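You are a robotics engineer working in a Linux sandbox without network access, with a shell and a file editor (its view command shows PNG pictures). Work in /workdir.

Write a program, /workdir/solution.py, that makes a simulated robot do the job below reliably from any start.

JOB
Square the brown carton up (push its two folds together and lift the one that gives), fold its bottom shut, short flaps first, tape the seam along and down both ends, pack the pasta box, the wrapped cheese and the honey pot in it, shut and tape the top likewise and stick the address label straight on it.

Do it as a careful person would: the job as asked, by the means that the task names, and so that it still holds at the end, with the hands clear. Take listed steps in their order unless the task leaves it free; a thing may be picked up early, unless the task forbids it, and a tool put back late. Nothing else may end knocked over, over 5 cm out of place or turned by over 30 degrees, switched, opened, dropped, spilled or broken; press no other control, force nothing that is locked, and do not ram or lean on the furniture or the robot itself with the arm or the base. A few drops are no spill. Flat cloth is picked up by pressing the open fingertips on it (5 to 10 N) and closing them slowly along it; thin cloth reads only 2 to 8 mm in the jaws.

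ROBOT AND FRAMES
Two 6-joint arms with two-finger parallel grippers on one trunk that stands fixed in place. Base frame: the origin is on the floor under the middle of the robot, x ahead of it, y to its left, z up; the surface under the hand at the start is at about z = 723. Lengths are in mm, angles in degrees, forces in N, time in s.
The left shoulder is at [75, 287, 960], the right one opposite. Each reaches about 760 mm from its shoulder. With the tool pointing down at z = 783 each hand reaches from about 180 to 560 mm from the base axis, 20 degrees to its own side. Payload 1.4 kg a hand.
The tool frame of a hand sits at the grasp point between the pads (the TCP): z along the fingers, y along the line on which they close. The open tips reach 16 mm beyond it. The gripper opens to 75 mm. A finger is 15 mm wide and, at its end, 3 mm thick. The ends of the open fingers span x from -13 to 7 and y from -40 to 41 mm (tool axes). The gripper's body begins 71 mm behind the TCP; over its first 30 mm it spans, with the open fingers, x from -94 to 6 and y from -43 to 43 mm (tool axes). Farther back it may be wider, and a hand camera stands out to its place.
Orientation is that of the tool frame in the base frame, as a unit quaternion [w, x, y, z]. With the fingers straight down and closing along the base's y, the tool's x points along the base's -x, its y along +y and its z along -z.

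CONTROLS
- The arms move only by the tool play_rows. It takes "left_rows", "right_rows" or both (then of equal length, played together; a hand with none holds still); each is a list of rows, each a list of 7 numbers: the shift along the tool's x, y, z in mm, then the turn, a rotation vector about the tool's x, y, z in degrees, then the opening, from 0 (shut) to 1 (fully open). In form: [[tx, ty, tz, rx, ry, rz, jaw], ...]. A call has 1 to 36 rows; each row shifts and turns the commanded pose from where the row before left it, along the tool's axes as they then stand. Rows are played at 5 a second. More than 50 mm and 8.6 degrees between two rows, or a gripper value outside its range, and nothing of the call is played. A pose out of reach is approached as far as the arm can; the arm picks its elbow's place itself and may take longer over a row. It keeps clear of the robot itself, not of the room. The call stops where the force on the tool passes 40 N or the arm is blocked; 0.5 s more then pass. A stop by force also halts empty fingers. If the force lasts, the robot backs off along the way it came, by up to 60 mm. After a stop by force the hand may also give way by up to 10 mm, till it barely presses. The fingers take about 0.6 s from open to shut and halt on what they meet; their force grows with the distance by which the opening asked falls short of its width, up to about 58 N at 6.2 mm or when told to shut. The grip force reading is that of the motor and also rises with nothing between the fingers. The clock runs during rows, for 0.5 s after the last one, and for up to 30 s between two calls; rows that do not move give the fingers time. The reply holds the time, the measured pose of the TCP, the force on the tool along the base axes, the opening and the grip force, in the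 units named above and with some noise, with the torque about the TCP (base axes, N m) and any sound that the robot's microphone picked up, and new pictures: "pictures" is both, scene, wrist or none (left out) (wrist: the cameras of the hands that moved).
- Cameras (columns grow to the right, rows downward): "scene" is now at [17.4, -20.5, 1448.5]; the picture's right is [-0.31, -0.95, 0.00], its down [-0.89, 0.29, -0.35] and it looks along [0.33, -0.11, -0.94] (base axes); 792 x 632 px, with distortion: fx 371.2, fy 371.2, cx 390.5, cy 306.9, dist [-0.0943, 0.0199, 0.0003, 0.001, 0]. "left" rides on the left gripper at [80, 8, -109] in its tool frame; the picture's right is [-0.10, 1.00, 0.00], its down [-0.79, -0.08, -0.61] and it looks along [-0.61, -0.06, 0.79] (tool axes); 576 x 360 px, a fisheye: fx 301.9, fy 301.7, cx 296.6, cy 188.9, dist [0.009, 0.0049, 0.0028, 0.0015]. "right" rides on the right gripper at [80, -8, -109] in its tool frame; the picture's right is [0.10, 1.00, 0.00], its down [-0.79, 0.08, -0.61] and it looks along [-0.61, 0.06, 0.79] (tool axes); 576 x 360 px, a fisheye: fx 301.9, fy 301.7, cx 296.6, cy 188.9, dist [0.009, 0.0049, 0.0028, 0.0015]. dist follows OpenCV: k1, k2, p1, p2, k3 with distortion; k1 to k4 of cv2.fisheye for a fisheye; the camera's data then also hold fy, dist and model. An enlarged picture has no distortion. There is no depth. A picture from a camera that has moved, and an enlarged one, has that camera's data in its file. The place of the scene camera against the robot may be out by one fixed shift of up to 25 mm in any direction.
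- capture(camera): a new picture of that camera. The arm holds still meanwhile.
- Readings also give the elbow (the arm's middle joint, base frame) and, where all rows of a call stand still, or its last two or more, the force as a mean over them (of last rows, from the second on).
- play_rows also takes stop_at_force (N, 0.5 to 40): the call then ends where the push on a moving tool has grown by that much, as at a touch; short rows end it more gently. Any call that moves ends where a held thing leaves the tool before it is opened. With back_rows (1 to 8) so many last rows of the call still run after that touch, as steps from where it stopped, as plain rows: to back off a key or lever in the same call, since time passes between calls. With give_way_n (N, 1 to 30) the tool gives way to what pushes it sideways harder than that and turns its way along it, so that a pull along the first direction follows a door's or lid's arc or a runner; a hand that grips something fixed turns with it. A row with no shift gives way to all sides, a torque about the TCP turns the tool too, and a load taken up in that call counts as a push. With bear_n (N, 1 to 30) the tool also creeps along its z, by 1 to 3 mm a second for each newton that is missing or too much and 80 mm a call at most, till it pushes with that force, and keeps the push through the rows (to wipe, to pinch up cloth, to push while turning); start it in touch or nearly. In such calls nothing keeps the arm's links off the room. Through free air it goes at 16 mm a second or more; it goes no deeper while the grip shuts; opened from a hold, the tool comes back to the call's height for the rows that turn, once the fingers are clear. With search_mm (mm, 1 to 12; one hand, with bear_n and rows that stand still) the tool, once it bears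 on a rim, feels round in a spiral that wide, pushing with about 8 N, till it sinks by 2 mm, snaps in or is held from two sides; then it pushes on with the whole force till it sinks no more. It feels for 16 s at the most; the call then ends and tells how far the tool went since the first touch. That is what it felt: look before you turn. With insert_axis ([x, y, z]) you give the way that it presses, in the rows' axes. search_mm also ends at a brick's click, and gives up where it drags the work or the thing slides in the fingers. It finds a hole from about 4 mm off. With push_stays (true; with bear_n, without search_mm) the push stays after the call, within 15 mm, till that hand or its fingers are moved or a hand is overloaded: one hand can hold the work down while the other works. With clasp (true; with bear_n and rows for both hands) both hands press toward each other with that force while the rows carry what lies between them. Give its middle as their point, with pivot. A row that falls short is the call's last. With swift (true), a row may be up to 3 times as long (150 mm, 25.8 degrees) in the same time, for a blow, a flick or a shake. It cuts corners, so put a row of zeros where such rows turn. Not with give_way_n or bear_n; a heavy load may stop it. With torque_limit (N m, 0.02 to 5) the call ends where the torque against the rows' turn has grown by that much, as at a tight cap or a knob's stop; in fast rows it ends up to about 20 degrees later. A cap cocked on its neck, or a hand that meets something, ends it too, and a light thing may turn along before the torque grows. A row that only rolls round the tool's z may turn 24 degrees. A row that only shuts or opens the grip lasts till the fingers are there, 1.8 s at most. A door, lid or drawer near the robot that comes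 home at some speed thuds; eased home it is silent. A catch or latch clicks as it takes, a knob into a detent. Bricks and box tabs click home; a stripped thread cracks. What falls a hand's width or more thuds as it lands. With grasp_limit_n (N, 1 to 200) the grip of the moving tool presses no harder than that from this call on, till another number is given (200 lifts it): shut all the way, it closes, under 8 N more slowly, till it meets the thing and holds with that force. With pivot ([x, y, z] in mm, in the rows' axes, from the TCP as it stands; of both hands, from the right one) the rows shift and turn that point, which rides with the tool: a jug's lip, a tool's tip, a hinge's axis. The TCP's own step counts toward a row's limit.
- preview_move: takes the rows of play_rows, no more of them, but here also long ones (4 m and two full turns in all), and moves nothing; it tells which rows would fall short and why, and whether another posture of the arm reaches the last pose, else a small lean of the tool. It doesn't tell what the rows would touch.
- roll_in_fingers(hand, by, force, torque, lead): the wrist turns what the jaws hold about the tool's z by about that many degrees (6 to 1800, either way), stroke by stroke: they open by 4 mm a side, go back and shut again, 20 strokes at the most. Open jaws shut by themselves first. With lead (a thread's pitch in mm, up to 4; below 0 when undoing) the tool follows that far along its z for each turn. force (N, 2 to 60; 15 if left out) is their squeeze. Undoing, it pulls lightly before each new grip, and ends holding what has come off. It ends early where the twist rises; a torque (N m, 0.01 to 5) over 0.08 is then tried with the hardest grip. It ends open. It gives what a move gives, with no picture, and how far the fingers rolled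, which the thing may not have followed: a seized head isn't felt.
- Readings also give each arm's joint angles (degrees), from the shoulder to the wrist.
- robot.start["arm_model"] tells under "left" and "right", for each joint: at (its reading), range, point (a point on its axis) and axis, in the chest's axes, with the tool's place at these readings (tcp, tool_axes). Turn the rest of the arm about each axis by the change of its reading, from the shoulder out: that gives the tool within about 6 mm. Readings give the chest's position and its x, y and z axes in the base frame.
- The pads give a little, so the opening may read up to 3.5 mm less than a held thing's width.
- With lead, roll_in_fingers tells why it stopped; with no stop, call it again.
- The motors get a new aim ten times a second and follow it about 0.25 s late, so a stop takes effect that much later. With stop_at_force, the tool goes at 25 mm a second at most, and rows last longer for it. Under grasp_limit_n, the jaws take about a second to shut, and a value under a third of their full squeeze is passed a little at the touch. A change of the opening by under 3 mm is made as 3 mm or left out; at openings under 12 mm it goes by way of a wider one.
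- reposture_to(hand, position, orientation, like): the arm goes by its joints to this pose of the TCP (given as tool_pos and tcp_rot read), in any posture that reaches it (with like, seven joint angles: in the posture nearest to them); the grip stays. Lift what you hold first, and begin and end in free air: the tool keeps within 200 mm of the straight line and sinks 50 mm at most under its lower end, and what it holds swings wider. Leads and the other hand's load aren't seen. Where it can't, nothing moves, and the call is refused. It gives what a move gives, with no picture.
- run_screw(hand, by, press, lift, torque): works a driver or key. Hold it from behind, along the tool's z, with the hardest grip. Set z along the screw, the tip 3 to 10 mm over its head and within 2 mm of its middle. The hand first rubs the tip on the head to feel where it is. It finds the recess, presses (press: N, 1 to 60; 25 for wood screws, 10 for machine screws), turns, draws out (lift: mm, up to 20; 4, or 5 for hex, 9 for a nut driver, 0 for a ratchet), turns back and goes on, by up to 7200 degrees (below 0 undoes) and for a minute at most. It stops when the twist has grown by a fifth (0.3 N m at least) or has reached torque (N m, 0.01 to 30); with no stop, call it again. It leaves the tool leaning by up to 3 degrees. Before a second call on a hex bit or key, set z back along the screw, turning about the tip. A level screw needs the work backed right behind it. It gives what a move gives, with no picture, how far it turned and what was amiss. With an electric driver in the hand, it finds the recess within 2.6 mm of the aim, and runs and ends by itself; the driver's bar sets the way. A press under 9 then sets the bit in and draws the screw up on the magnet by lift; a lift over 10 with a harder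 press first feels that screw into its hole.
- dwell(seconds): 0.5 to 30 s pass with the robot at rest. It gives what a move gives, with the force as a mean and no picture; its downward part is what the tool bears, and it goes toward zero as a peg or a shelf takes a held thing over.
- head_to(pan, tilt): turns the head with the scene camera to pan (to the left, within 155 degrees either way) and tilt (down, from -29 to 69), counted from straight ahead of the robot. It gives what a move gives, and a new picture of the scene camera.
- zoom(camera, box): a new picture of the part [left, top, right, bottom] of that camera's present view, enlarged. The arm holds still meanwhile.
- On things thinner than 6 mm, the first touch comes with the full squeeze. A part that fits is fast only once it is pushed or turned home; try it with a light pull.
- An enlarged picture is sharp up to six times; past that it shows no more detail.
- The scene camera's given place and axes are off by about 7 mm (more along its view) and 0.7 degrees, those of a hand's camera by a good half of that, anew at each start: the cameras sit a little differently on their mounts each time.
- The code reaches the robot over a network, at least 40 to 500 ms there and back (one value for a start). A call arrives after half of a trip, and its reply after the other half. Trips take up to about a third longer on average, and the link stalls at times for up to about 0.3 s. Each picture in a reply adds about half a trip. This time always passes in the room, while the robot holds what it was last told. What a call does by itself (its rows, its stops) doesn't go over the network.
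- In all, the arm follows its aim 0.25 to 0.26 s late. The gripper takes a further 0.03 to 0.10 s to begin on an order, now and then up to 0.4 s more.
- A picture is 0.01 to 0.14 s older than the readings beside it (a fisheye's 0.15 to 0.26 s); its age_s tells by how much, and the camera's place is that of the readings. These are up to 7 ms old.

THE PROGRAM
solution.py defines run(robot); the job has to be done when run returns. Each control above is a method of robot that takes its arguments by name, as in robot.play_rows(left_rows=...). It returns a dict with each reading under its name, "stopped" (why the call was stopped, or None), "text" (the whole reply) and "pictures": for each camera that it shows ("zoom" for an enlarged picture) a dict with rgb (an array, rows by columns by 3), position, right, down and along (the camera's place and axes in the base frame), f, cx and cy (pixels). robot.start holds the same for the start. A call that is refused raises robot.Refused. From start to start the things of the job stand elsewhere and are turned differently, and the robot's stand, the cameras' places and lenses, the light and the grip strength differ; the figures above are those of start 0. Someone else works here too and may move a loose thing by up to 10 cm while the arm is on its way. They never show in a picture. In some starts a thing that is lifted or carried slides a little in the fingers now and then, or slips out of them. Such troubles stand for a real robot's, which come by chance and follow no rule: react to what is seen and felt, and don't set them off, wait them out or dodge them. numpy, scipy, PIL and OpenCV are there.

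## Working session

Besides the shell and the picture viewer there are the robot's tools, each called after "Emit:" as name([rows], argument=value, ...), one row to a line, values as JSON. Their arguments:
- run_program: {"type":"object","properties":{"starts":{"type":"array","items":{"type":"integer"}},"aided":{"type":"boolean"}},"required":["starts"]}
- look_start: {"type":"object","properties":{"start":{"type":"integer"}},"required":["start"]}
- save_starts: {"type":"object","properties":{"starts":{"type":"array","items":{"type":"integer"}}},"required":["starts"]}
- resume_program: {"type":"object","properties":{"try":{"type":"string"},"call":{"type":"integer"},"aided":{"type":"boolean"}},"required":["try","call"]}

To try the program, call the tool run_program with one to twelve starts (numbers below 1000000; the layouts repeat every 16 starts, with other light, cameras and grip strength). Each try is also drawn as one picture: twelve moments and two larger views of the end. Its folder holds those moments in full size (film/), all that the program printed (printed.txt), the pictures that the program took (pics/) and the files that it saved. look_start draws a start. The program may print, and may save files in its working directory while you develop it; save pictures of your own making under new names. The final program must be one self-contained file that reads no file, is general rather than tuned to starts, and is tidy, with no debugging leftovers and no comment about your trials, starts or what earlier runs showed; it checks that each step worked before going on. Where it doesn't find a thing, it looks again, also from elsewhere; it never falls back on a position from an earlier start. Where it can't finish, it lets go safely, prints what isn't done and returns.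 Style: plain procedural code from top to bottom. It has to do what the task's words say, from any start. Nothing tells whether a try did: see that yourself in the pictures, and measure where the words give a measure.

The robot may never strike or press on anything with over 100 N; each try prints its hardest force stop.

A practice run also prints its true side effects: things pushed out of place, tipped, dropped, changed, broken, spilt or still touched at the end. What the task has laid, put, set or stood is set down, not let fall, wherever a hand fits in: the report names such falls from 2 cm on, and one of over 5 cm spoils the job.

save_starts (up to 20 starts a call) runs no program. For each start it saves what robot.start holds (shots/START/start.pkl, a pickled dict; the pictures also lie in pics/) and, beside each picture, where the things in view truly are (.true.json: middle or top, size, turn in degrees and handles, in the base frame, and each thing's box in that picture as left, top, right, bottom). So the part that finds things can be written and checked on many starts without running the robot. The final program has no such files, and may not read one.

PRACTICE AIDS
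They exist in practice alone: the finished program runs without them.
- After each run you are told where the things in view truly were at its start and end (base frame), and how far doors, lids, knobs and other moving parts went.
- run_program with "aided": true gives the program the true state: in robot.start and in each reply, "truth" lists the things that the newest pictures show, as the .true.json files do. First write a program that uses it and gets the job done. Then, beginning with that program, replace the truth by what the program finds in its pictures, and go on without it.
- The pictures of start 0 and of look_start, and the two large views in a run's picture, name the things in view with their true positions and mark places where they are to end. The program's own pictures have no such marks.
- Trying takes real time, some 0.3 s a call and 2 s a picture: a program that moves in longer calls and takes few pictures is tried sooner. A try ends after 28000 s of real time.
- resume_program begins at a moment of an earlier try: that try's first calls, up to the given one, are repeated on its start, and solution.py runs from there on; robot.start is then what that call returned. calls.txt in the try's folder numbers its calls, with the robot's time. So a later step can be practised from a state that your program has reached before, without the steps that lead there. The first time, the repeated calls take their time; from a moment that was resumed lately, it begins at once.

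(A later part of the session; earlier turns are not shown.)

```bash
cd /workdir && cat src/a_*.py src/b_*.py
```

```text
"""Squares up, shuts, tapes, packs and labels a carton with two arms.

Lengths are in mm, angles in degrees and forces in N. All places are in the frame in which the
scene camera and both arms are brought to agree at the start; it lies close to the base frame.
"""
import cv2
import numpy as np
from scipy.optimize import least_squares
from scipy.spatial.transform import Rotation

X, Y, Z = np.eye(3)
SIDE = {"left": 1, "right": -1}
OTHER = {"left": "right", "right": "left"}
TABLE_Z, MAT_Z = 720.0, 723.0


class Trouble(Exception):
    """A step did not go as it should."""


# ---------------------------------------------------------------- geometry

def vec(*values):
    return np.array(values, float)


def norm(v):
    return np.linalg.norm(v, axis=-1)


def unit(v):
    return v / norm(v)


def sin(angle):
    return np.sin(np.radians(angle))


def cos(angle):
    return np.cos(np.radians(angle))


def heading(v):
    return np.degrees(np.arctan2(v[1], v[0]))


def wrapped(angle, period=360):
    return (angle + period / 2) % period - period / 2


def turn(vector):
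    """The rotation matrix of a rotation vector."""
    return cv2.Rodrigues(np.radians(vector))[0]


def turn_of(matrix):
    """The rotation vector of a rotation matrix."""
    return np.degrees(Rotation.from_matrix(matrix).as_rotvec())


def frame(z, y):
    """Axes with the given z, and with y as near as it can be to the given one."""
    z = unit(z)
    y = unit(y - z * (z @ y))
    return np.column_stack([np.cross(y, z), y, z])


def pointing(hand, pitch=0, roll=0, spin=0, yaw=0):
    """Tool axes: from straight down, pitched ahead, rolled to the middle and spun about the fingers."""
    s = SIDE[hand]
    return turn(Z * yaw) @ turn(-X * s * roll) @ turn(-Y * pitch) @ frame(-Z, Y) @ turn(-Z * s * spin)


def block(low, high):
    """An upright solid between two corners. A solid is its middle, its axes and its half sizes."""
    low, high = vec(*low), vec(*high)
    return (low + high) / 2, np.eye(3), (high - low) / 2


def gap_to_solids(balls, solids):
    middle, axes, half = (np.array(part) for part in zip(*solids))
    beyond = np.abs((balls[None, :, :3] - middle[:, None]) @ axes) - half[:, None]
    return (norm(np.maximum(beyond, 0)) + np.minimum(beyond.max(2), 0) - balls[:, 3]).min()


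def gap_to_balls(a, b):
    return (norm(a[:, None, :3] - b[None, :, :3]) - a[:, None, 3] - b[None, :, 3]).min()


def carried(balls, place, axes):
    """Balls (x, y, z, radius) that are given in a frame of their own, set at its place."""
    return np.column_stack([place + balls[:, :3] @ axes.T, balls[:, 3]])


# ---------------------------------------------------------------- the arms

LOWEST = vec(-148, -88, 2, -88, 2, -118)
HIGHEST = vec(173, 118, 175, 88, 178, 118)
STIFFNESS = vec(300, 200, 210, 12.5, 12.9, 9.7)  # N m per radian
ROOT = {hand: vec(60, 300 * s, 960) for hand, s in SIDE.items()}
SHOULDER, UPPER_ARM, FOREARM, WRIST, BEND = 20.0, 264.0, 252.2, 74.0, 13.76
WRIST_TO_TCP = vec(44, 0, 166.6)
TCP, TIP = vec(0, 0, 0), vec(-1, 0, 16)
JAW_SPAN = 75.0
OWN_BODY = [block((-200, -445, 0), (160, 445, 862))] + [block((0, y - 62, 0), (122, y + 62, 1010)) for y in (-300, 300)]


def chain(hand, q):
    """For joint angles q: the TCP, the tool's axes, a point on each joint's axis, and these axes."""
    s = SIDE[hand]
    out = vec(cos(q[0]), -s * sin(q[0]), 0)
    across = vec(-out[1], out[0], 0)
    pitch = q[1] + q[2] + q[3]
    upper, fore, last, fifth = (sin(a) * out + cos(a) * Z for a in (q[1], q[1] + q[2] - BEND, pitch, pitch - 90))
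    shoulder = ROOT[hand] + SHOULDER * out
    elbow = shoulder + UPPER_ARM * upper
    knuckle = elbow + FOREARM * fore
    wrist = knuckle + WRIST * last
    z = sin(q[4]) * last - s * cos(q[4]) * across
    side = sin(q[4]) * across + s * cos(q[4]) * last
    axes = np.column_stack([-fifth * cos(q[5]) - s * side * sin(q[5]), side * cos(q[5]) - s * fifth * sin(q[5]), z])
    points = np.array([ROOT[hand], shoulder, elbow, knuckle, wrist, wrist])
    return wrist + axes @ WRIST_TO_TCP, axes, points, np.array([-s * Z, across, across, across, s * fifth, -s * z])


def joints_for(hand, place, axes):
    """The joint angles, elbow up, for a pose of the TCP."""
    s = SIDE[hand]
    wrist = place - axes @ WRIST_TO_TCP - ROOT[hand]
    bearing = heading(wrist)
    out = vec(cos(bearing), sin(bearing), 0)
    z = axes[:, 2]
    pitch = wrapped(heading((z[2], z @ out)) - 135) + 135
    fifth = sin(pitch) * Z - cos(pitch) * out
    ahead, up = norm(wrist[:2]) - SHOULDER - WRIST * sin(pitch), wrist[2] - WRIST * cos(pitch)
    stretch = (ahead ** 2 + up ** 2 - UPPER_ARM ** 2 - FOREARM ** 2) / (2 * UPPER_ARM * FOREARM)
    elbow = np.degrees(np.arccos(np.clip(stretch, -1, 1)))
    shoulder = heading((up, ahead)) - heading((UPPER_ARM + FOREARM * cos(elbow), FOREARM * sin(elbow)))
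    swing = np.degrees(np.arcsin(np.clip(z[1] * out[0] - z[0] * out[1], -1, 1)))
    spin = heading((-fifth @ axes[:, 0], fifth @ axes[:, 1]))
    return vec(-s * bearing, shoulder, elbow + BEND, pitch - shoulder - elbow - BEND, 90 + s * swing, -s * spin)


def levers(hand, q, at):
    """How far the tool's point `at` goes for a radian of each joint."""
    place, axes, points, joint_axes = chain(hand, q)
    return np.cross(joint_axes, place + axes @ at - points)


def spare(hand, q):
    """About how many degrees are left to the joints' limits, to full stretch and to the robot's own body."""
    place, axes, points, _ = chain(hand, q)
    balls = np.vstack([carried(hand_balls(hand, 40), place, axes), np.column_stack([points[3:5], (45, 36)])])
    ahead = (points[4] - points[0]) @ unit(points[1] - points[0])
    return min((q - LOWEST).min(), (HIGHEST - q).min(), q[2] - BEND - 12, q[1] + 45, ahead / 4 - 10, gap_to_solids(balls, OWN_BODY) / 2 - 2)


def hand_balls(hand, jaw):
    """Balls that fill the hand, in its own frame; the first three are its camera."""
    s = SIDE[hand]
    balls = [(85, 8 * s, -122, 22), (45, 4 * s, -128, 8), (10, 2 * s, -130, 8), (-44, 0, -135, 31), (-78, 0, -110, 18)]
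    balls += [(x, y, -86, 20) for x in (-76, -44, -12) for y in (-25, 25)]
    balls += [(x, y, -77, 8) for x in (-88, -58, -28, 0) for y in (-37, 37)]
    finger = ((-1, 1, 10, 6), (-4, 3, -4, 8), (-4, 6, -22, 10), (-22, 6, -28, 10), (-6, 10, -44, 13),
              (-36, 10, -46, 13), (-6, 13, -62, 14), (-42, 13, -64, 14), (-80, 13, -66, 14))
    return np.array(balls + [(x, k * (jaw / 2 + y), z, r) for x, y, z, r in finger for k in (-1, 1)], float)


def arm_balls(hand, q):
    """Balls that fill the arm's links."""
    _, _, points, axes = chain(hand, q)
    _, shoulder, elbow, knuckle, wrist, _ = points
    fifth = SIDE[hand] * axes[4]
    bulge = elbow + 60 * turn(axes[1] * (q[1] + q[2] - 90)) @ Z
    balls = [(*p, 42) for p in np.linspace(shoulder, elbow, 6)[1:]] + [(*p, 36) for p in np.linspace(bulge, knuckle, 7)]
    return np.array(balls + [(*knuckle, 45), (*(knuckle + wrist) / 2 + 35 * fifth, 38), (*wrist + 50 * fifth, 38), (*wrist, 36)])


# ---------------------------------------------------------------- moving

LINK = {"robot": None, "reading": None, "heard": []}
WORLD = {"scene": (np.eye(3), np.zeros(3)), "mat": vec(420, 0, MAT_Z), "carton": None, "things": {}, "pan": None}
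ARM = {hand: {} for hand in SIDE}


def call(name, **arguments):
    """Uses one of the robot's controls, and keeps its readings and what it heard."""
    try:
        reply = getattr(LINK["robot"], name)(**arguments)
    except LINK["robot"].Refused as refusal:
        raise Trouble(f"{name} was refused: {refusal}")
    if "left_tool_pos" in reply:
        LINK["reading"] = reply
    for line in reply["text"].splitlines():
        if line.startswith("heard:"):
            LINK["heard"] += [sound.strip() for sound in line[6:].split(",")]
    return reply


def read_pose(hand):
    w, x, y, z = LINK["reading"][hand + "_tcp_rot"]
    return vec(*LINK["reading"][hand + "_tool_pos"]), Rotation.from_quat([x, y, z, w]).as_matrix()


def read_joints(hand):
    return joints_for(hand, *read_pose(hand))


def read_gap(hand):
    return LINK["reading"][hand + "_finger_gap"]


def true_pose(hand, q, errors=None):
    """Where the tool is when the joints read q. Errors: six of the joints, then shift and tilt of the root."""
    errors = ARM[hand]["errors"] if errors is None else errors
    place, axes = chain(hand, q + errors[:6])[:2]
    tilt = turn(vec(*errors[9:11], 0))
    return ROOT[hand] + errors[6:9] + tilt @ (place - ROOT[hand]), tilt @ axes


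def pose_of(hand):
    return true_pose(hand, read_joints(hand))


def where(hand, at=TIP):
    place, axes = pose_of(hand)
    return place + axes @ at


def way(place, axes, jaw=None, at=TIP, push=np.zeros(3)):
    """A way point: the tool's point `at` is at the place and pushes with a force; the jaws' gap is in mm."""
    return {"place": place, "axes": axes, "jaw": jaw, "at": at, "push": push}


def shifted(point, shift=np.zeros(3), **changes):
    return {**point, "place": point["place"] + shift, **changes}


def aim(hand, shift=np.zeros(3), **changes):
    """The way point that the hand was last sent to, with changes."""
    return shifted(ARM[hand]["aim"], shift, **changes)


def joints_at(hand, point):
    """What the joints read at a way point."""
    errors = ARM[hand]["errors"]
    untilt = turn(vec(*errors[9:11], 0)).T
    place = point["place"] - point["axes"] @ point["at"] - ROOT[hand] - errors[6:9]
    return joints_for(hand, ROOT[hand] + untilt @ place, untilt @ point["axes"]) - errors[:6]


def way_at(hand, q, jaw, at=TIP):
    place, axes = true_pose(hand, q)
    return way(place + axes @ at, axes, jaw, at)


def led_joints(hand, point):
    """The joint angles that bring the soft arm to a way point: they lead by what each joint bears."""
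    q, load = joints_at(hand, point), ARM[hand]["load"]
    torque = levers(hand, q, point["at"]) @ point["push"]
    if load:
        torque += levers(hand, q, load["middle"]) @ Z * load["weight"]
    return q + np.degrees(torque / 1000 / STIFFNESS)


def command_for(hand, point):
    """The joint angles to ask for; where the wrist is at a limit, the point keeps its place and the tool leans."""
    wanted = led_joints(hand, point) + ARM[hand]["trim"]
    q = np.clip(wanted, LOWEST + 0.7, HIGHEST - 0.7)
    lever = levers(hand, q, point["at"])
    q[:3] += np.linalg.lstsq(lever[:3].T, (wanted - q) @ lever, rcond=0.05)[0]
    return q


def take_over(hand):
    """Goes on from where the hand is, as the robot does at the start and after a stop."""
    arm = ARM[hand]
    arm["sent"] = read_pose(hand)
    arm["aim"] = way_at(hand, read_joints(hand), arm["aim"]["jaw"], arm["aim"]["at"])


def rows_for(hand, points):
    """Rows, each with the pose that it asks for, one list of them for each way point."""
    place, axes = ARM[hand]["sent"]
    for point in points:
        new_place, new_axes = chain(hand, command_for(hand, point))[:2]
        shift, twist = new_place - place, turn_of(axes.T @ new_axes)
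        yield place, axes, shift, twist, float(np.clip(point["jaw"] / JAW_SPAN, 0, 1))
        place, axes = new_place, new_axes
    ARM[hand]["sent"], ARM[hand]["aim"] = (place, axes), point


def play(paths, rest=0, **options):
    """Plays lists of way points, one a row, for one hand or both, and waits for `rest` seconds."""
    steps = {hand: list(rows_for(hand, points + points[-1:] * round(5 * rest))) for hand, points in paths.items()}
    rows = {hand: [] for hand in paths}
    for together in zip(*steps.values()):
        parts = int(max(max(norm(step[2]) / 48, norm(step[3]) / 8.3) for step in together)) + 1
        for hand, (_, axes, shift, twist, jaw) in zip(paths, together):
            for k in range(parts):
                along = (axes @ turn(twist * k / parts)).T @ shift
                rows[hand].append([*map(float, along / parts), *map(float, twist / parts), jaw])
    for first in range(0, len(rows[hand]), 36):
        reply = call("play_rows", **{hand + "_rows": rows[hand][first:first + 36] for hand in paths}, **options)
        if reply["stopped"] or "out of reach" in reply["text"]:
            for hand in paths:
                take_over(hand)
            raise Trouble(reply["stopped"] or "a pose was out of reach")


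def move(paths, mm=20, deg=5, **options):
    """Moves one hand or both straight through their way points, by at most mm and deg a row."""
    last = {hand: ARM[hand]["aim"] for hand in paths}
    fine = {hand: [] for hand in paths}
    for together in zip(*paths.values()):
        legs = {}
        for hand, b in zip(paths, together):
            a = last[hand]
            a = shifted(a, a["axes"] @ (b["at"] - a["at"]), at=b["at"])
            last[hand] = b = {**b, "jaw": a["jaw"] if b["jaw"] is None else b["jaw"]}
            legs[hand] = a, b, turn_of(a["axes"].T @ b["axes"])
        count = max(max((norm(b["place"] - a["place"]) + 2 * norm(b["push"] - a["push"])) / mm, norm(twist) / deg)
                    for a, b, twist in legs.values())
        for t in np.linspace(0, 1, int(count + 2 - 1e-6) if count > 1 else 2)[1:]:
            for hand, (a, b, twist) in legs.items():
                blend = {key: a[key] + (b[key] - a[key]) * t for key in ("place", "jaw", "push")}
                fine[hand].append({**b, **blend, "axes": a["axes"] @ turn(twist * t)})
    play(fine, **options)


def wait(seconds):
    while seconds > 0:
        call("dwell", seconds=float(np.clip(seconds, 0.5, 30)))
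        seconds -= 30


def settle(*hands, within=1.0):
    """Brings free hands to their aim: what the joints fall short by is added to the command."""
    for _ in range(4):
        if all(norm(where(hand, aim(hand)["at"]) - aim(hand)["place"]) < within for hand in hands):
            return
        for hand in hands:
            short = joints_at(hand, aim(hand)) - read_joints(hand)
            ARM[hand]["trim"] = np.clip(ARM[hand]["trim"] + 0.8 * short, -6, 6)
        play({hand: [aim(hand)] for hand in hands}, rest=0.6)


def body_balls(hand, q, jaw, loaded=True):
    """Balls that fill the hand, what it holds and the arm."""
    own = [hand_balls(hand, jaw)] + ([ARM[hand]["load"]["balls"]] if loaded and ARM[hand]["load"] else [])
    return np.vstack([carried(np.vstack(own), *true_pose(hand, q)), arm_balls(hand, q)])


def surroundings(but=None):
    """The things beside the mat as solids; whatever stands behind the mat counts as one wall."""
    x, y, _ = WORLD["mat"]
    solids = [block((max(x + 180, 605), -700, 0), (1200, min(y, x - 410) + 10, 1000)), block((x + 180, -700, 0), (1200, y - 100, 1000))]
    return solids + [solid for name, thing in WORLD["things"].items() if name != but for solid in thing["solids"]]


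def obstacles():
    """All that a hand on its way keeps clear of. Till the things are found, the table counts as higher."""
    table = block((WORLD["mat"][0] - 185, -700, 0), (1200, 900, MAT_Z if WORLD["things"] else 800))
    return [table] + surroundings() + (list(boards(WORLD["carton"]).values()) if WORLD["carton"] else [])


def ease(hand, points, solids=None):
    """How well the way points suit an arm: its spare degrees, or half its room (mm) if that is less."""
    least = np.inf
    for point in points:
        least = min(least, spare(hand, led_joints(hand, point)))
        if solids and least > -10:
            least = min(least, gap_to_solids(body_balls(hand, joints_at(hand, point), point["jaw"] or 0), solids) / 2)
    return least


def choose(choices, worth, enough=7):
    """The first of the choices that is worth enough, or else the best."""
    best, most = None, -np.inf
    for choice in choices:
        value = worth(choice)
        if value > most:
            best, most = choice, value
        if most >= enough:
            break
    return best, most


def room_for(hand, jaw):
    """A function that tells how much room (mm) the arm has at given joint angles."""
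    solids, other = obstacles(), OTHER[hand]
    other_arm = body_balls(other, read_joints(other), read_gap(other))

    def room(q):
        balls = body_balls(hand, q, jaw)
        return min(gap_to_solids(balls, solids), gap_to_balls(balls, other_arm), 20 + 4 * spare(hand, q))
    return room


def route(hand, corners, pace):
    """Joint angles, one set a row, that ease from corner to corner."""
    path = []
    for a, b in zip(corners, corners[1:]):
        poses = [chain(hand, q)[:2] for q in np.linspace(a, b, 5)]
        length = sum(max(norm(p1 - p0) / 36, norm(turn_of(r0.T @ r1)) / 6.5) for (p0, r0), (p1, r1) in zip(poses, poses[1:]))
        t = np.linspace(0, 1, int(1.25 * length / pace) + 3)[1:]
        path += list(a + np.outer(t - 0.3 * np.sin(2 * np.pi * t) / (2 * np.pi), b - a))
    return path


def travel(hand, point, rest=0.6):
    """Takes a hand through free air to a way point, round whatever stands between."""
    jaw = aim(hand)["jaw"] if point["jaw"] is None else point["jaw"]
    start, end = (np.clip(joints_at(hand, p), LOWEST, HIGHEST) for p in (aim(hand), point))
    room = room_for(hand, max(jaw, read_gap(hand)))
    ends = [(chain(hand, q)[0], room(q)) for q in (start, end)]
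    load = ARM[hand]["load"]

    def lack(q):
        place, axes = chain(hand, q)[:2]
        wanted = min(22, *(there - 3 + 0.15 * norm(place - end_place) for end_place, there in ends))
        lean = np.degrees(np.arccos(np.clip(axes[2] @ load["up"], -1, 1))) - 40 if load and "up" in load else 0
        return max(wanted - room(q), lean)

    dice = np.random.default_rng(0)
    best, least = None, np.inf
    for attempt in range(600):
        stops = np.linspace(start, end, 2 + (attempt > 0) + (attempt > 150))
        stops[1:-1] += dice.normal(size=stops[1:-1].shape) * min(6 + attempt / 5, 30)
        path = route(hand, stops, 0.65 if load else 1)
        worst = 0
        for k in dice.permutation(len(path)):
            worst = max(worst, lack(path[k]))
            if worst >= least:
                break
        if worst < least:
            best, least = path, worst
        if least <= 0:
            break
    if least > 15:
        raise Trouble(f"the {hand} arm finds no way")
    ARM[hand]["trim"] = np.zeros(6)
    play({hand: [way_at(hand, q, jaw) for q in best[:-1]] + [{**point, "jaw": jaw}]}, rest=rest)


def park(*hands):
    """Takes the hands out to the sides, clear of the scene camera's view."""
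    for hand in hands or SIDE:
        point = way(vec(330, 520 * SIDE[hand], 1000), pointing(hand, 10, yaw=35 * SIDE[hand]))
        if norm(aim(hand)["place"] - point["place"]) > 60:
            travel(hand, point, rest=0)
```

```bash
cd /workdir && cat src/e_*.py src/f_*.py src/h_*.py
```

```text
# ---------------------------------------------------------------- the carton

LENGTH, WIDTH, HEIGHT, FLAP, BOARD = 244.0, 164.0, 102.0, 80.5, 4.0
FAR, NEAR, LEFT, RIGHT = range(4)


def carton_at(place, axes, upper=(0, 0, 0, 0), lower=(0, 0, 0, 0), shear=0.0):
    """A carton that rests on the mat. Its own x runs along the seam and its z along the tube.

    Flaps are listed as far, near (the short ones), left and right; 0 is upright and 90 shut.
    """
    carton = {"middle": vec(*place[:2], 0), "axes": axes, "shear": shear, "upper": vec(*upper), "lower": vec(*lower)}
    lowest = min(middle[2] - np.abs(own[2]) @ half for middle, own, half in boards(carton).values())
    carton["middle"][2] = MAT_Z - lowest
    return carton


def yaw_of(carton):
    """The heading of the seam; of a lying carton, that of the tube."""
    return heading(carton["axes"][:, 0 if carton["axes"][2, 2] > 0.7 else 2])


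def wall(carton, side):
    """A wall's middle, its inward normal, its direction and its half length."""
    along, across, _ = carton["axes"].T
    slant = sin(carton["shear"]) * along + cos(carton["shear"]) * across
    s = 1 if side in (FAR, LEFT) else -1
    if side in (FAR, NEAR):
        normal = cos(carton["shear"]) * along - sin(carton["shear"]) * across
        return carton["middle"] + s * LENGTH / 2 * along, -s * normal, slant, WIDTH / 2
    return carton["middle"] + s * WIDTH / 2 * slant, -s * across, along, LENGTH / 2


def hinge(carton, side, end=1):
    """The middle of a flap's crease; end is 1 for the upper flaps and -1 for the lower."""
    return wall(carton, side)[0] + end * carton["axes"][:, 2] * (HEIGHT / 2 - (4 if side in (FAR, NEAR) else 0))


def boards(carton):
    """The walls and flaps as solids, under (side, 0) and (side, end)."""
    solids, up = {}, carton["axes"][:, 2]
    for side in range(4):
        middle, inward, along, half = wall(carton, side)
        solids[side, 0] = middle, np.column_stack([up, along, inward]), vec(HEIGHT / 2 - (4 if side in (FAR, NEAR) else 0), half, BOARD / 2)
        for end, angle in ((1, carton["upper"][side]), (-1, carton["lower"][side])):
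            out, face = end * up * cos(angle) + inward * sin(angle), inward * cos(angle) - end * up * sin(angle)
            solids[side, end] = (hinge(carton, side, end) + out * FLAP / 2, np.column_stack([out, along, face]),
                                 vec(FLAP / 2, half - 5, BOARD / 2))
    return solids


# Edge points in a board's own axes, as parts of its half sizes, with the axis that each edge runs along.
FLAP_RIM = [(x, y, 0) for x in np.linspace(-0.7, 0.85, 7) for y in (-1, 1)]
FLAP_EDGES = {count: np.array(FLAP_RIM + [(1, y, 1) for y in np.linspace(-0.93, 0.93, count)]) for count in (15, 22)}
CREASE_EDGES = {count: np.array([(-1, y, 1) for y in np.linspace(-0.93, 0.93, count)]) for count in (15, 22)}
CORNER_EDGES = np.array([(x, y * 1.008, 0) for x in np.linspace(-0.85, 0.85, 9) for y in (-1, 1)])


def board_edges(solid, marks):
    middle, axes, half = solid
    return middle + (marks[:, :2] * half[:2]) @ axes[:, :2].T, axes.T[marks[:, 2].astype(int)]


def carton_edges(carton, bent):
    """Edge points, tangents and solids of the carton. Only the creases listed as bent show as edges."""
    solids, edges = boards(carton), []
    for (side, end), solid in solids.items():
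        count = 15 if side in (FAR, NEAR) else 22
        if end == 1 or end == -1 and carton["lower"][side] < 45:
            edges.append(board_edges(solid, FLAP_EDGES[count]))
        if (side, end) in bent:
            edges.append(board_edges(solid, CREASE_EDGES[count]))
        if not end and side in (LEFT, RIGHT):
            edges.append(board_edges(solid, CORNER_EDGES))
    return np.vstack([e[0] for e in edges]), np.vstack([e[1] for e in edges]), list(solids.values())


def bent_creases(carton):
    return [(side, end) for end, key in ((1, "upper"), (-1, "lower")) for side in range(4) if abs(carton[key][side]) > 25]


def varied(carton, x, y, yaw=0, shear=0, upper=0):
    return carton_at(vec(x, y), turn(Z * yaw) @ carton["axes"], carton["upper"] + upper, carton["lower"], carton["shear"] + shear)


def best_flap_angle(picture, maps, carton, side, usual, leeway):
    """The angle at which an upper flap's edges are seen best."""
    marks, scores = FLAP_EDGES[15 if side in (FAR, NEAR) else 22], {}
    for angle in np.arange(usual - 2.5 * leeway, usual + 2.5 * leeway, 2.0):
        upper = carton["upper"].copy()
        upper[side] = angle
        solids = boards({**carton, "upper": upper})
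        points, tangents = board_edges(solids[side, 1], marks)
        seen = in_view(picture, points, solids.values())
        clear = pixel_values(picture, maps, direction_of(normals_in(picture, points, tangents)[1]), points)
        scores[angle] = (clear[seen] - 0.3).sum() - 0.7 * ((angle - usual) / leeway) ** 2
    return max(scores, key=scores.get)


def locate_carton(picture, guess, reach=30, swing=10, shear=0.3, flaps=4):
    """Fits the carton to a picture, from a guess; the other arguments tell how far that may be off."""
    flaps, bent, found = np.broadcast_to(flaps, 4) + 0.1, bent_creases(guess), []
    maps = edge_maps(picture, 2)
    yaws = np.arange(-(swing // 2.5), swing // 2.5 + 1) * 2.5
    for spot in search(picture, lambda *v: carton_edges(varied(guess, *v), bent), guess["middle"], reach, yaws, 5, count=2):
        values = vec(*spot, 0, 0, 0, 0, 0)
        for spread in (vec(5, 5, 2, shear, *np.minimum(flaps, 8)), vec(2, 2, 1, min(shear, 2), *np.minimum(flaps, 3))):
            result = fit(picture, lambda v: carton_edges(varied(guess, *v[:4], v[4:]), bent), values, spread, 60)
            values = result["values"]
            carton = varied(guess, *values[:4], values[4:])
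            for side in np.flatnonzero((flaps > 5) & (spread[0] > 2)):
                carton["upper"][side] = best_flap_angle(picture, maps, carton, side, guess["upper"][side], flaps[side])
                values[4 + side] = carton["upper"][side] - guess["upper"][side]
        found.append({**carton, "share": result["share"], "count": result["count"]})
    return max(found, key=lambda carton: carton["share"])


# ---------------------------------------------------------------- finding things

# Where a thing is looked for first, from the middle of the mat, how far round there, and at which turns.
ZONES = {"pasta box": (vec(-30, 420, 0), vec(290, 240), np.arange(-90, 90, 6)),
         "wrapped cheese": (vec(-30, 420, 0), vec(290, 240), np.arange(-90, 90, 6)),
         "label": (vec(170, 330, 0), vec(200, 200), np.arange(-44, 45, 4)),
         "honey pot": (vec(-50, -440, 0), vec(220, 200), np.zeros(1)),
         "tape gun": (vec(-90, -320, 0), vec(150, 150), np.arange(-45, 46, 3))}


def turn_head(pan):
    if WORLD["pan"] != pan:
        WORLD["pan"], WORLD["view"] = pan, picture_from(call("head_to", pan=pan, tilt=58)["pictures"]["scene"])


def locate_again(picture, name, thing, reach):
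    turns = thing["yaw"] + np.arange(-6, 7, 3) if len(ZONES[name][2]) > 1 else [0]
    return locate(picture, name, thing["place"], reach, turns, 3, behind=boards(WORLD["carton"]).values() if WORLD["carton"] else ())


def close_picture(name, thing):
    points = placed(name, thing["place"], thing["axes"])[0]
    middle = (points.min(0) + points.max(0)) / 2
    return scene_picture(middle, norm(points - middle).max() + 60)


def find_thing(name):
    """Finds a thing with the scene camera. If in doubt, it looks farther round, with the head turned."""
    offset, reach, yaws = ZONES[name]
    middle, found = WORLD["mat"] + offset, []
    park()
    for pan, more in ((0, 0), (round(heading(middle) / 2), 100), (round(heading(middle)), 40)):
        turn_head(pan)
        rough = locate(scene_picture(middle, reach.max() + more + 110), name, middle, reach + more, yaws, 6)
        found.append(locate_again(close_picture(name, rough), name, rough, 9))
        if likeness(found[-1]) > 0.8:
            break
    turn_head(0)
    thing = max(found, key=lambda one: likeness(one) + 0.1 * (one is found[0]))
    #D seen_thing(name, thing, len(found))
    if likeness(thing) < 0.55:
        raise Trouble(f"the {name} is not to be seen")
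    WORLD["things"][name] = thing
    return thing


def confirmed(hand, name):
    """Looks at a thing with the camera of the hand over it; gives nothing if it has been moved meanwhile.

    That camera judges best where the thing lies to its right or left, so only this is taken over.
    """
    thing, picture = WORLD["things"][name], hand_picture(hand)
    now = locate_again(picture, name, thing, 15)
    #D e = placed(name, now['place'], now['axes']); save(name, picture, e[0], e[2]); refresh(); seen_thing(name, now, 0); print('     shift', now['place'] - thing['place'])
    if likeness(now) > 0.55 and now["share"] > 0.4 and norm(now["place"] - thing["place"]) < 14:
        sideways = picture["axes"][:, 0] * (1, 1, 0)
        return {**thing, "place": thing["place"] + sideways * (sideways @ (now["place"] - thing["place"]))}


def survey():
    for name in ZONES:
        find_thing(name)


def look_at_flat(near):
    """The flat carton, looked for close to where it lay and, if it is not there, farther round."""
    for reach, swing, step in ((12, 6, 4), (130, 45, 7)):
        flat = locate(scene_picture(near["place"], 270 + reach), "flat carton", near["place"], reach,
                      near["yaw"] + np.arange(-swing, swing + 1, 3), step, MAT_Z)
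        #D print('  flat', flat['place'][:2], flat['yaw'], '%.2f %.2f' % (flat['share'], flat['colour']), flat['count'])
        if flat["share"] > 0.55:
            return flat
    raise Trouble("the flat carton is not to be seen")


def look_at_carton(guess=None, shear=2, flaps=5, or_else=()):
    """Parks the hands and finds the carton; shear and flaps tell how far the guess may be off in these."""
    guess = WORLD["carton"] = guess or WORLD["carton"]
    park()
    picture = scene_picture(guess["middle"], 290)
    near = locate_carton(picture, guess, 30, 10, shear, flaps)
    far = max((locate_carton(picture, one, 120, 25, shear, flaps) for one in (guess, *or_else)), key=lambda carton: carton["share"])
    carton = far if far["share"] > near["share"] + 0.04 else near
    #D seen_carton(picture, guess, carton, near, far, shear, flaps)
    if carton["share"] < 0.33:
        raise Trouble("the carton is not as it should be")
    WORLD["carton"] = carton
    return carton


def track_carton(guess):
    """Finds the carton close to a guess with the hands where they are; if they hide it, the guess stands."""
    now = locate_carton(scene_picture(guess["middle"], 290), guess, 20, 5, 0.3, 0)
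    #D print('  track', '%.2f' % now['share'], now['count'], now['middle'] - guess['middle'], yaw_of(now) - yaw_of(guess), '|', now['middle'].round(), round(yaw_of(now)), true_carton())
    WORLD["carton"] = now if now["count"] > 60 and now["share"] > 0.4 else guess
    return WORLD["carton"]


def has_moved(carton):
    """Whether the carton has left its place since it was found; the hands stay where they are."""
    now = locate_carton(scene_picture(carton["middle"], 290), carton, 5, 0, 0.3, 2)
    #D print('  still', '%.2f' % now['share'], now['count'], now['middle'] - carton['middle'])
    return now["count"] > 50 and (now["share"] < 0.6 * carton["share"] or norm(now["middle"] - carton["middle"]) > 9)
# ---------------------------------------------------------------- turning the carton

PINCH = vec(3, 0, 16)
SHUT, TAPING_YAW = (92, 92, 90, 90), 20


def flap_grip(hand, carton, flap, offset, slant):
    """A pinch on a flap, in the carton's own frame. The fingers come slanting from the hand's side."""
    middle, own, half = boards(carton)[flap]
    out, along, _ = own.T
    inward = along * np.sign(-SIDE[hand] * along[1])
    axes = frame(inward * sin(slant) - out * cos(slant), np.cross(out, inward))
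    place = middle + out * (half[0] - 28) + inward * offset
    return carton["axes"].T @ (place - carton["middle"]), carton["axes"].T @ axes


def gripping(carton, grip, up=0, jaw=0):
    return way(carton["middle"] + carton["axes"] @ grip[0] + Z * up, carton["axes"] @ grip[1], jaw, PINCH)


def moved(carton, place, axes):
    """The carton at another place, turned by the given axes."""
    return carton_at(place, axes @ carton["axes"], carton["upper"], carton["lower"], carton["shear"])


def drawn_back(point, distance, up=0, **changes):
    return shifted(point, Z * up - point["axes"][:, 2] * distance, **changes)


def camera_room(hand, carton, point):
    """How far the hand's camera stays from the carton."""
    camera = carried(hand_balls(hand, 0)[:3], point["place"] - point["axes"] @ point["at"], point["axes"])
    return gap_to_solids(camera, boards(carton).values())


def tumble_ways(carton, flap, place, yaw, hand, offset, slant, dip):
    """Way points for standing a lying carton on its far end: to reach its flap, to pinch it, to carry it and to leave it."""
    grip, middle = flap_grip(hand, carton, flap, offset, slant), carton["middle"]
    old_yaw = heading(boards(carton)[flap][1][:, 0]) + 180
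    ahead, across = turn(Z * old_yaw)[:, :2].T
    edge = vec(*middle[:2], MAT_Z) + ahead * max(ahead @ (m - middle) + np.abs(ahead @ a) @ half for m, a, half in boards(carton).values())

    def tilted(angle):
        return moved(carton, edge + turn(across * angle) @ (middle - edge), turn(across * angle))

    dipped = gripping(tilted(dip), grip)["axes"]
    pinch = [{**gripping(tilted(dip * part), grip, jaw=jaw), "axes": dipped} for part, jaw in ((0, 50), (0.5, 20), (0.7, 0))]
    poses = [moved(carton, tilted(dip)["middle"] + (place - tilted(dip)["middle"]) * min(1, 1.3 * t),
                   turn(Z * wrapped(yaw - old_yaw) * t) @ turn(across * (dip + (90 - dip) * t))) for t in np.linspace(0, 1, 6)]
    carry, end = [gripping(pose, grip, 30) for pose in poses], gripping(poses[-1], grip)
    leave = [{**end, "jaw": 30}, drawn_back(end, 25, 40, jaw=30), drawn_back(end, 60, 45, jaw=30)]
    return [drawn_back(pinch[0], 75), pinch[0]], pinch[1:], carry + [end], leave


def tumble(carton, flap, place, yaw):
    """Takes a lying carton by the flap at its upper near edge and stands it on its far end; tells whether it held."""
    def worth(choice):
        reach, pinch, carry, leave = tumble_ways(carton, flap, place, yaw, *choice)
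        held = gripping(carton, flap_grip(choice[0], carton, flap, *choice[1:3]))
        return min(ease(choice[0], reach + pinch + carry + leave, surroundings()), camera_room(choice[0], carton, held))

    edge = boards(carton)[flap][2][1] - 117
    choice, value = choose([(hand, offset - edge, slant, dip) for dip in (15, 25, 35) for slant in (60, 70, 50)
                            for offset in (-10, -35, -60) for hand in SIDE], worth, 8)
    #D print('  tumble', choice, round(value))
    if value < 0:
        raise Trouble("the carton's flap is out of reach")
    hand = choice[0]
    reach, pinch, carry, leave = tumble_ways(carton, flap, place, yaw, *choice)
    travel(hand, reach[0])
    if has_moved(carton):
        return False
    settle(hand, within=2)
    move({hand: reach[1:]}, mm=12)
    move({hand: pinch}, mm=6, deg=3, grasp_limit_n=30, rest=0.6)
    held = read_gap(hand) > 0.8
    #D tell('pinch', read_gap(hand), off(hand))
    if held:
        move({hand: carry[:-1]}, mm=15, deg=4, rest=0.6)
        settle(hand, within=3)
        #D tell('carried', read_gap(hand), off(hand))
        move({hand: carry[-1:]}, mm=5, rest=0.4)
        move({hand: leave[:1]}, rest=0.6)
        move({hand: leave[1:]}, mm=15)
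    else:
        move({hand: reach[::-1]}, mm=12)
    return held


def stand_up():
    """Stands the carton up, bottom uppermost, with a short flap toward each hand."""
    place = vec(np.clip(WORLD["mat"][0] - 50, 420, 440), np.clip(0, WORLD["mat"][1] - 80, WORLD["mat"][1] + 80), 0)
    for _ in range(3):
        tube = WORLD["carton"]
        if tumble(tube, (LEFT, -1), place, 0):
            look_at_carton(carton_at(place, turn(Z * 90), shear=-tube["shear"]), shear=3)
            return
        tube = look_at_carton()
        if norm((tube["middle"] - tube_station()["base"])[:2]) > 35:
            lean_tube(carry_tube(take_tube(tube)), 100)
    raise Trouble("the carton's flap is not caught")


def swing_round(place, yaw):
    """Lifts the standing carton by a long flap and sets it down at a place, with its seam at a heading."""
    carton = WORLD["carton"]
    poses = [moved(carton, carton["middle"] + (place - carton["middle"]) * t, turn(Z * (yaw - yaw_of(carton)) * t)) for t in np.linspace(0, 1, 6)]

    def ways(offset, slant):
        grip = flap_grip("right", carton, (RIGHT, 1), offset, slant)
        first, last = gripping(carton, grip, jaw=40), gripping(poses[-1], grip, jaw=30)
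        return [drawn_back(first, 50, 35), first], [gripping(pose, grip, 20) for pose in poses], [last, drawn_back(last, 50, 45)]

    choice, value = choose([(offset, slant) for slant in (60, 50, 40) for offset in (-10, -35)], lambda c: ease("right", sum(ways(*c), [])))
    #D print('  swing', choice, round(value))
    reach, carry, leave = ways(*choice)
    travel("right", reach[0])
    if not has_moved(carton):
        settle("right", within=2)
        move({"right": reach[1:]}, mm=14)
        move({"right": [aim("right", jaw=0)]}, grasp_limit_n=30, rest=0.6)
        #D tell('pinch', read_gap('right'), off('right'))
        if read_gap("right") > 0.8:
            move({"right": carry}, mm=15, deg=4, rest=0.4)
            move({"right": [{**leave[0], "jaw": 0}]}, mm=5, rest=0.4)
            WORLD["carton"] = poses[-1]
        move({"right": [aim("right", jaw=30)]}, rest=0.6)
        move({"right": [drawn_back(aim("right"), 50, 45)]}, mm=15)
    look_at_carton()
```

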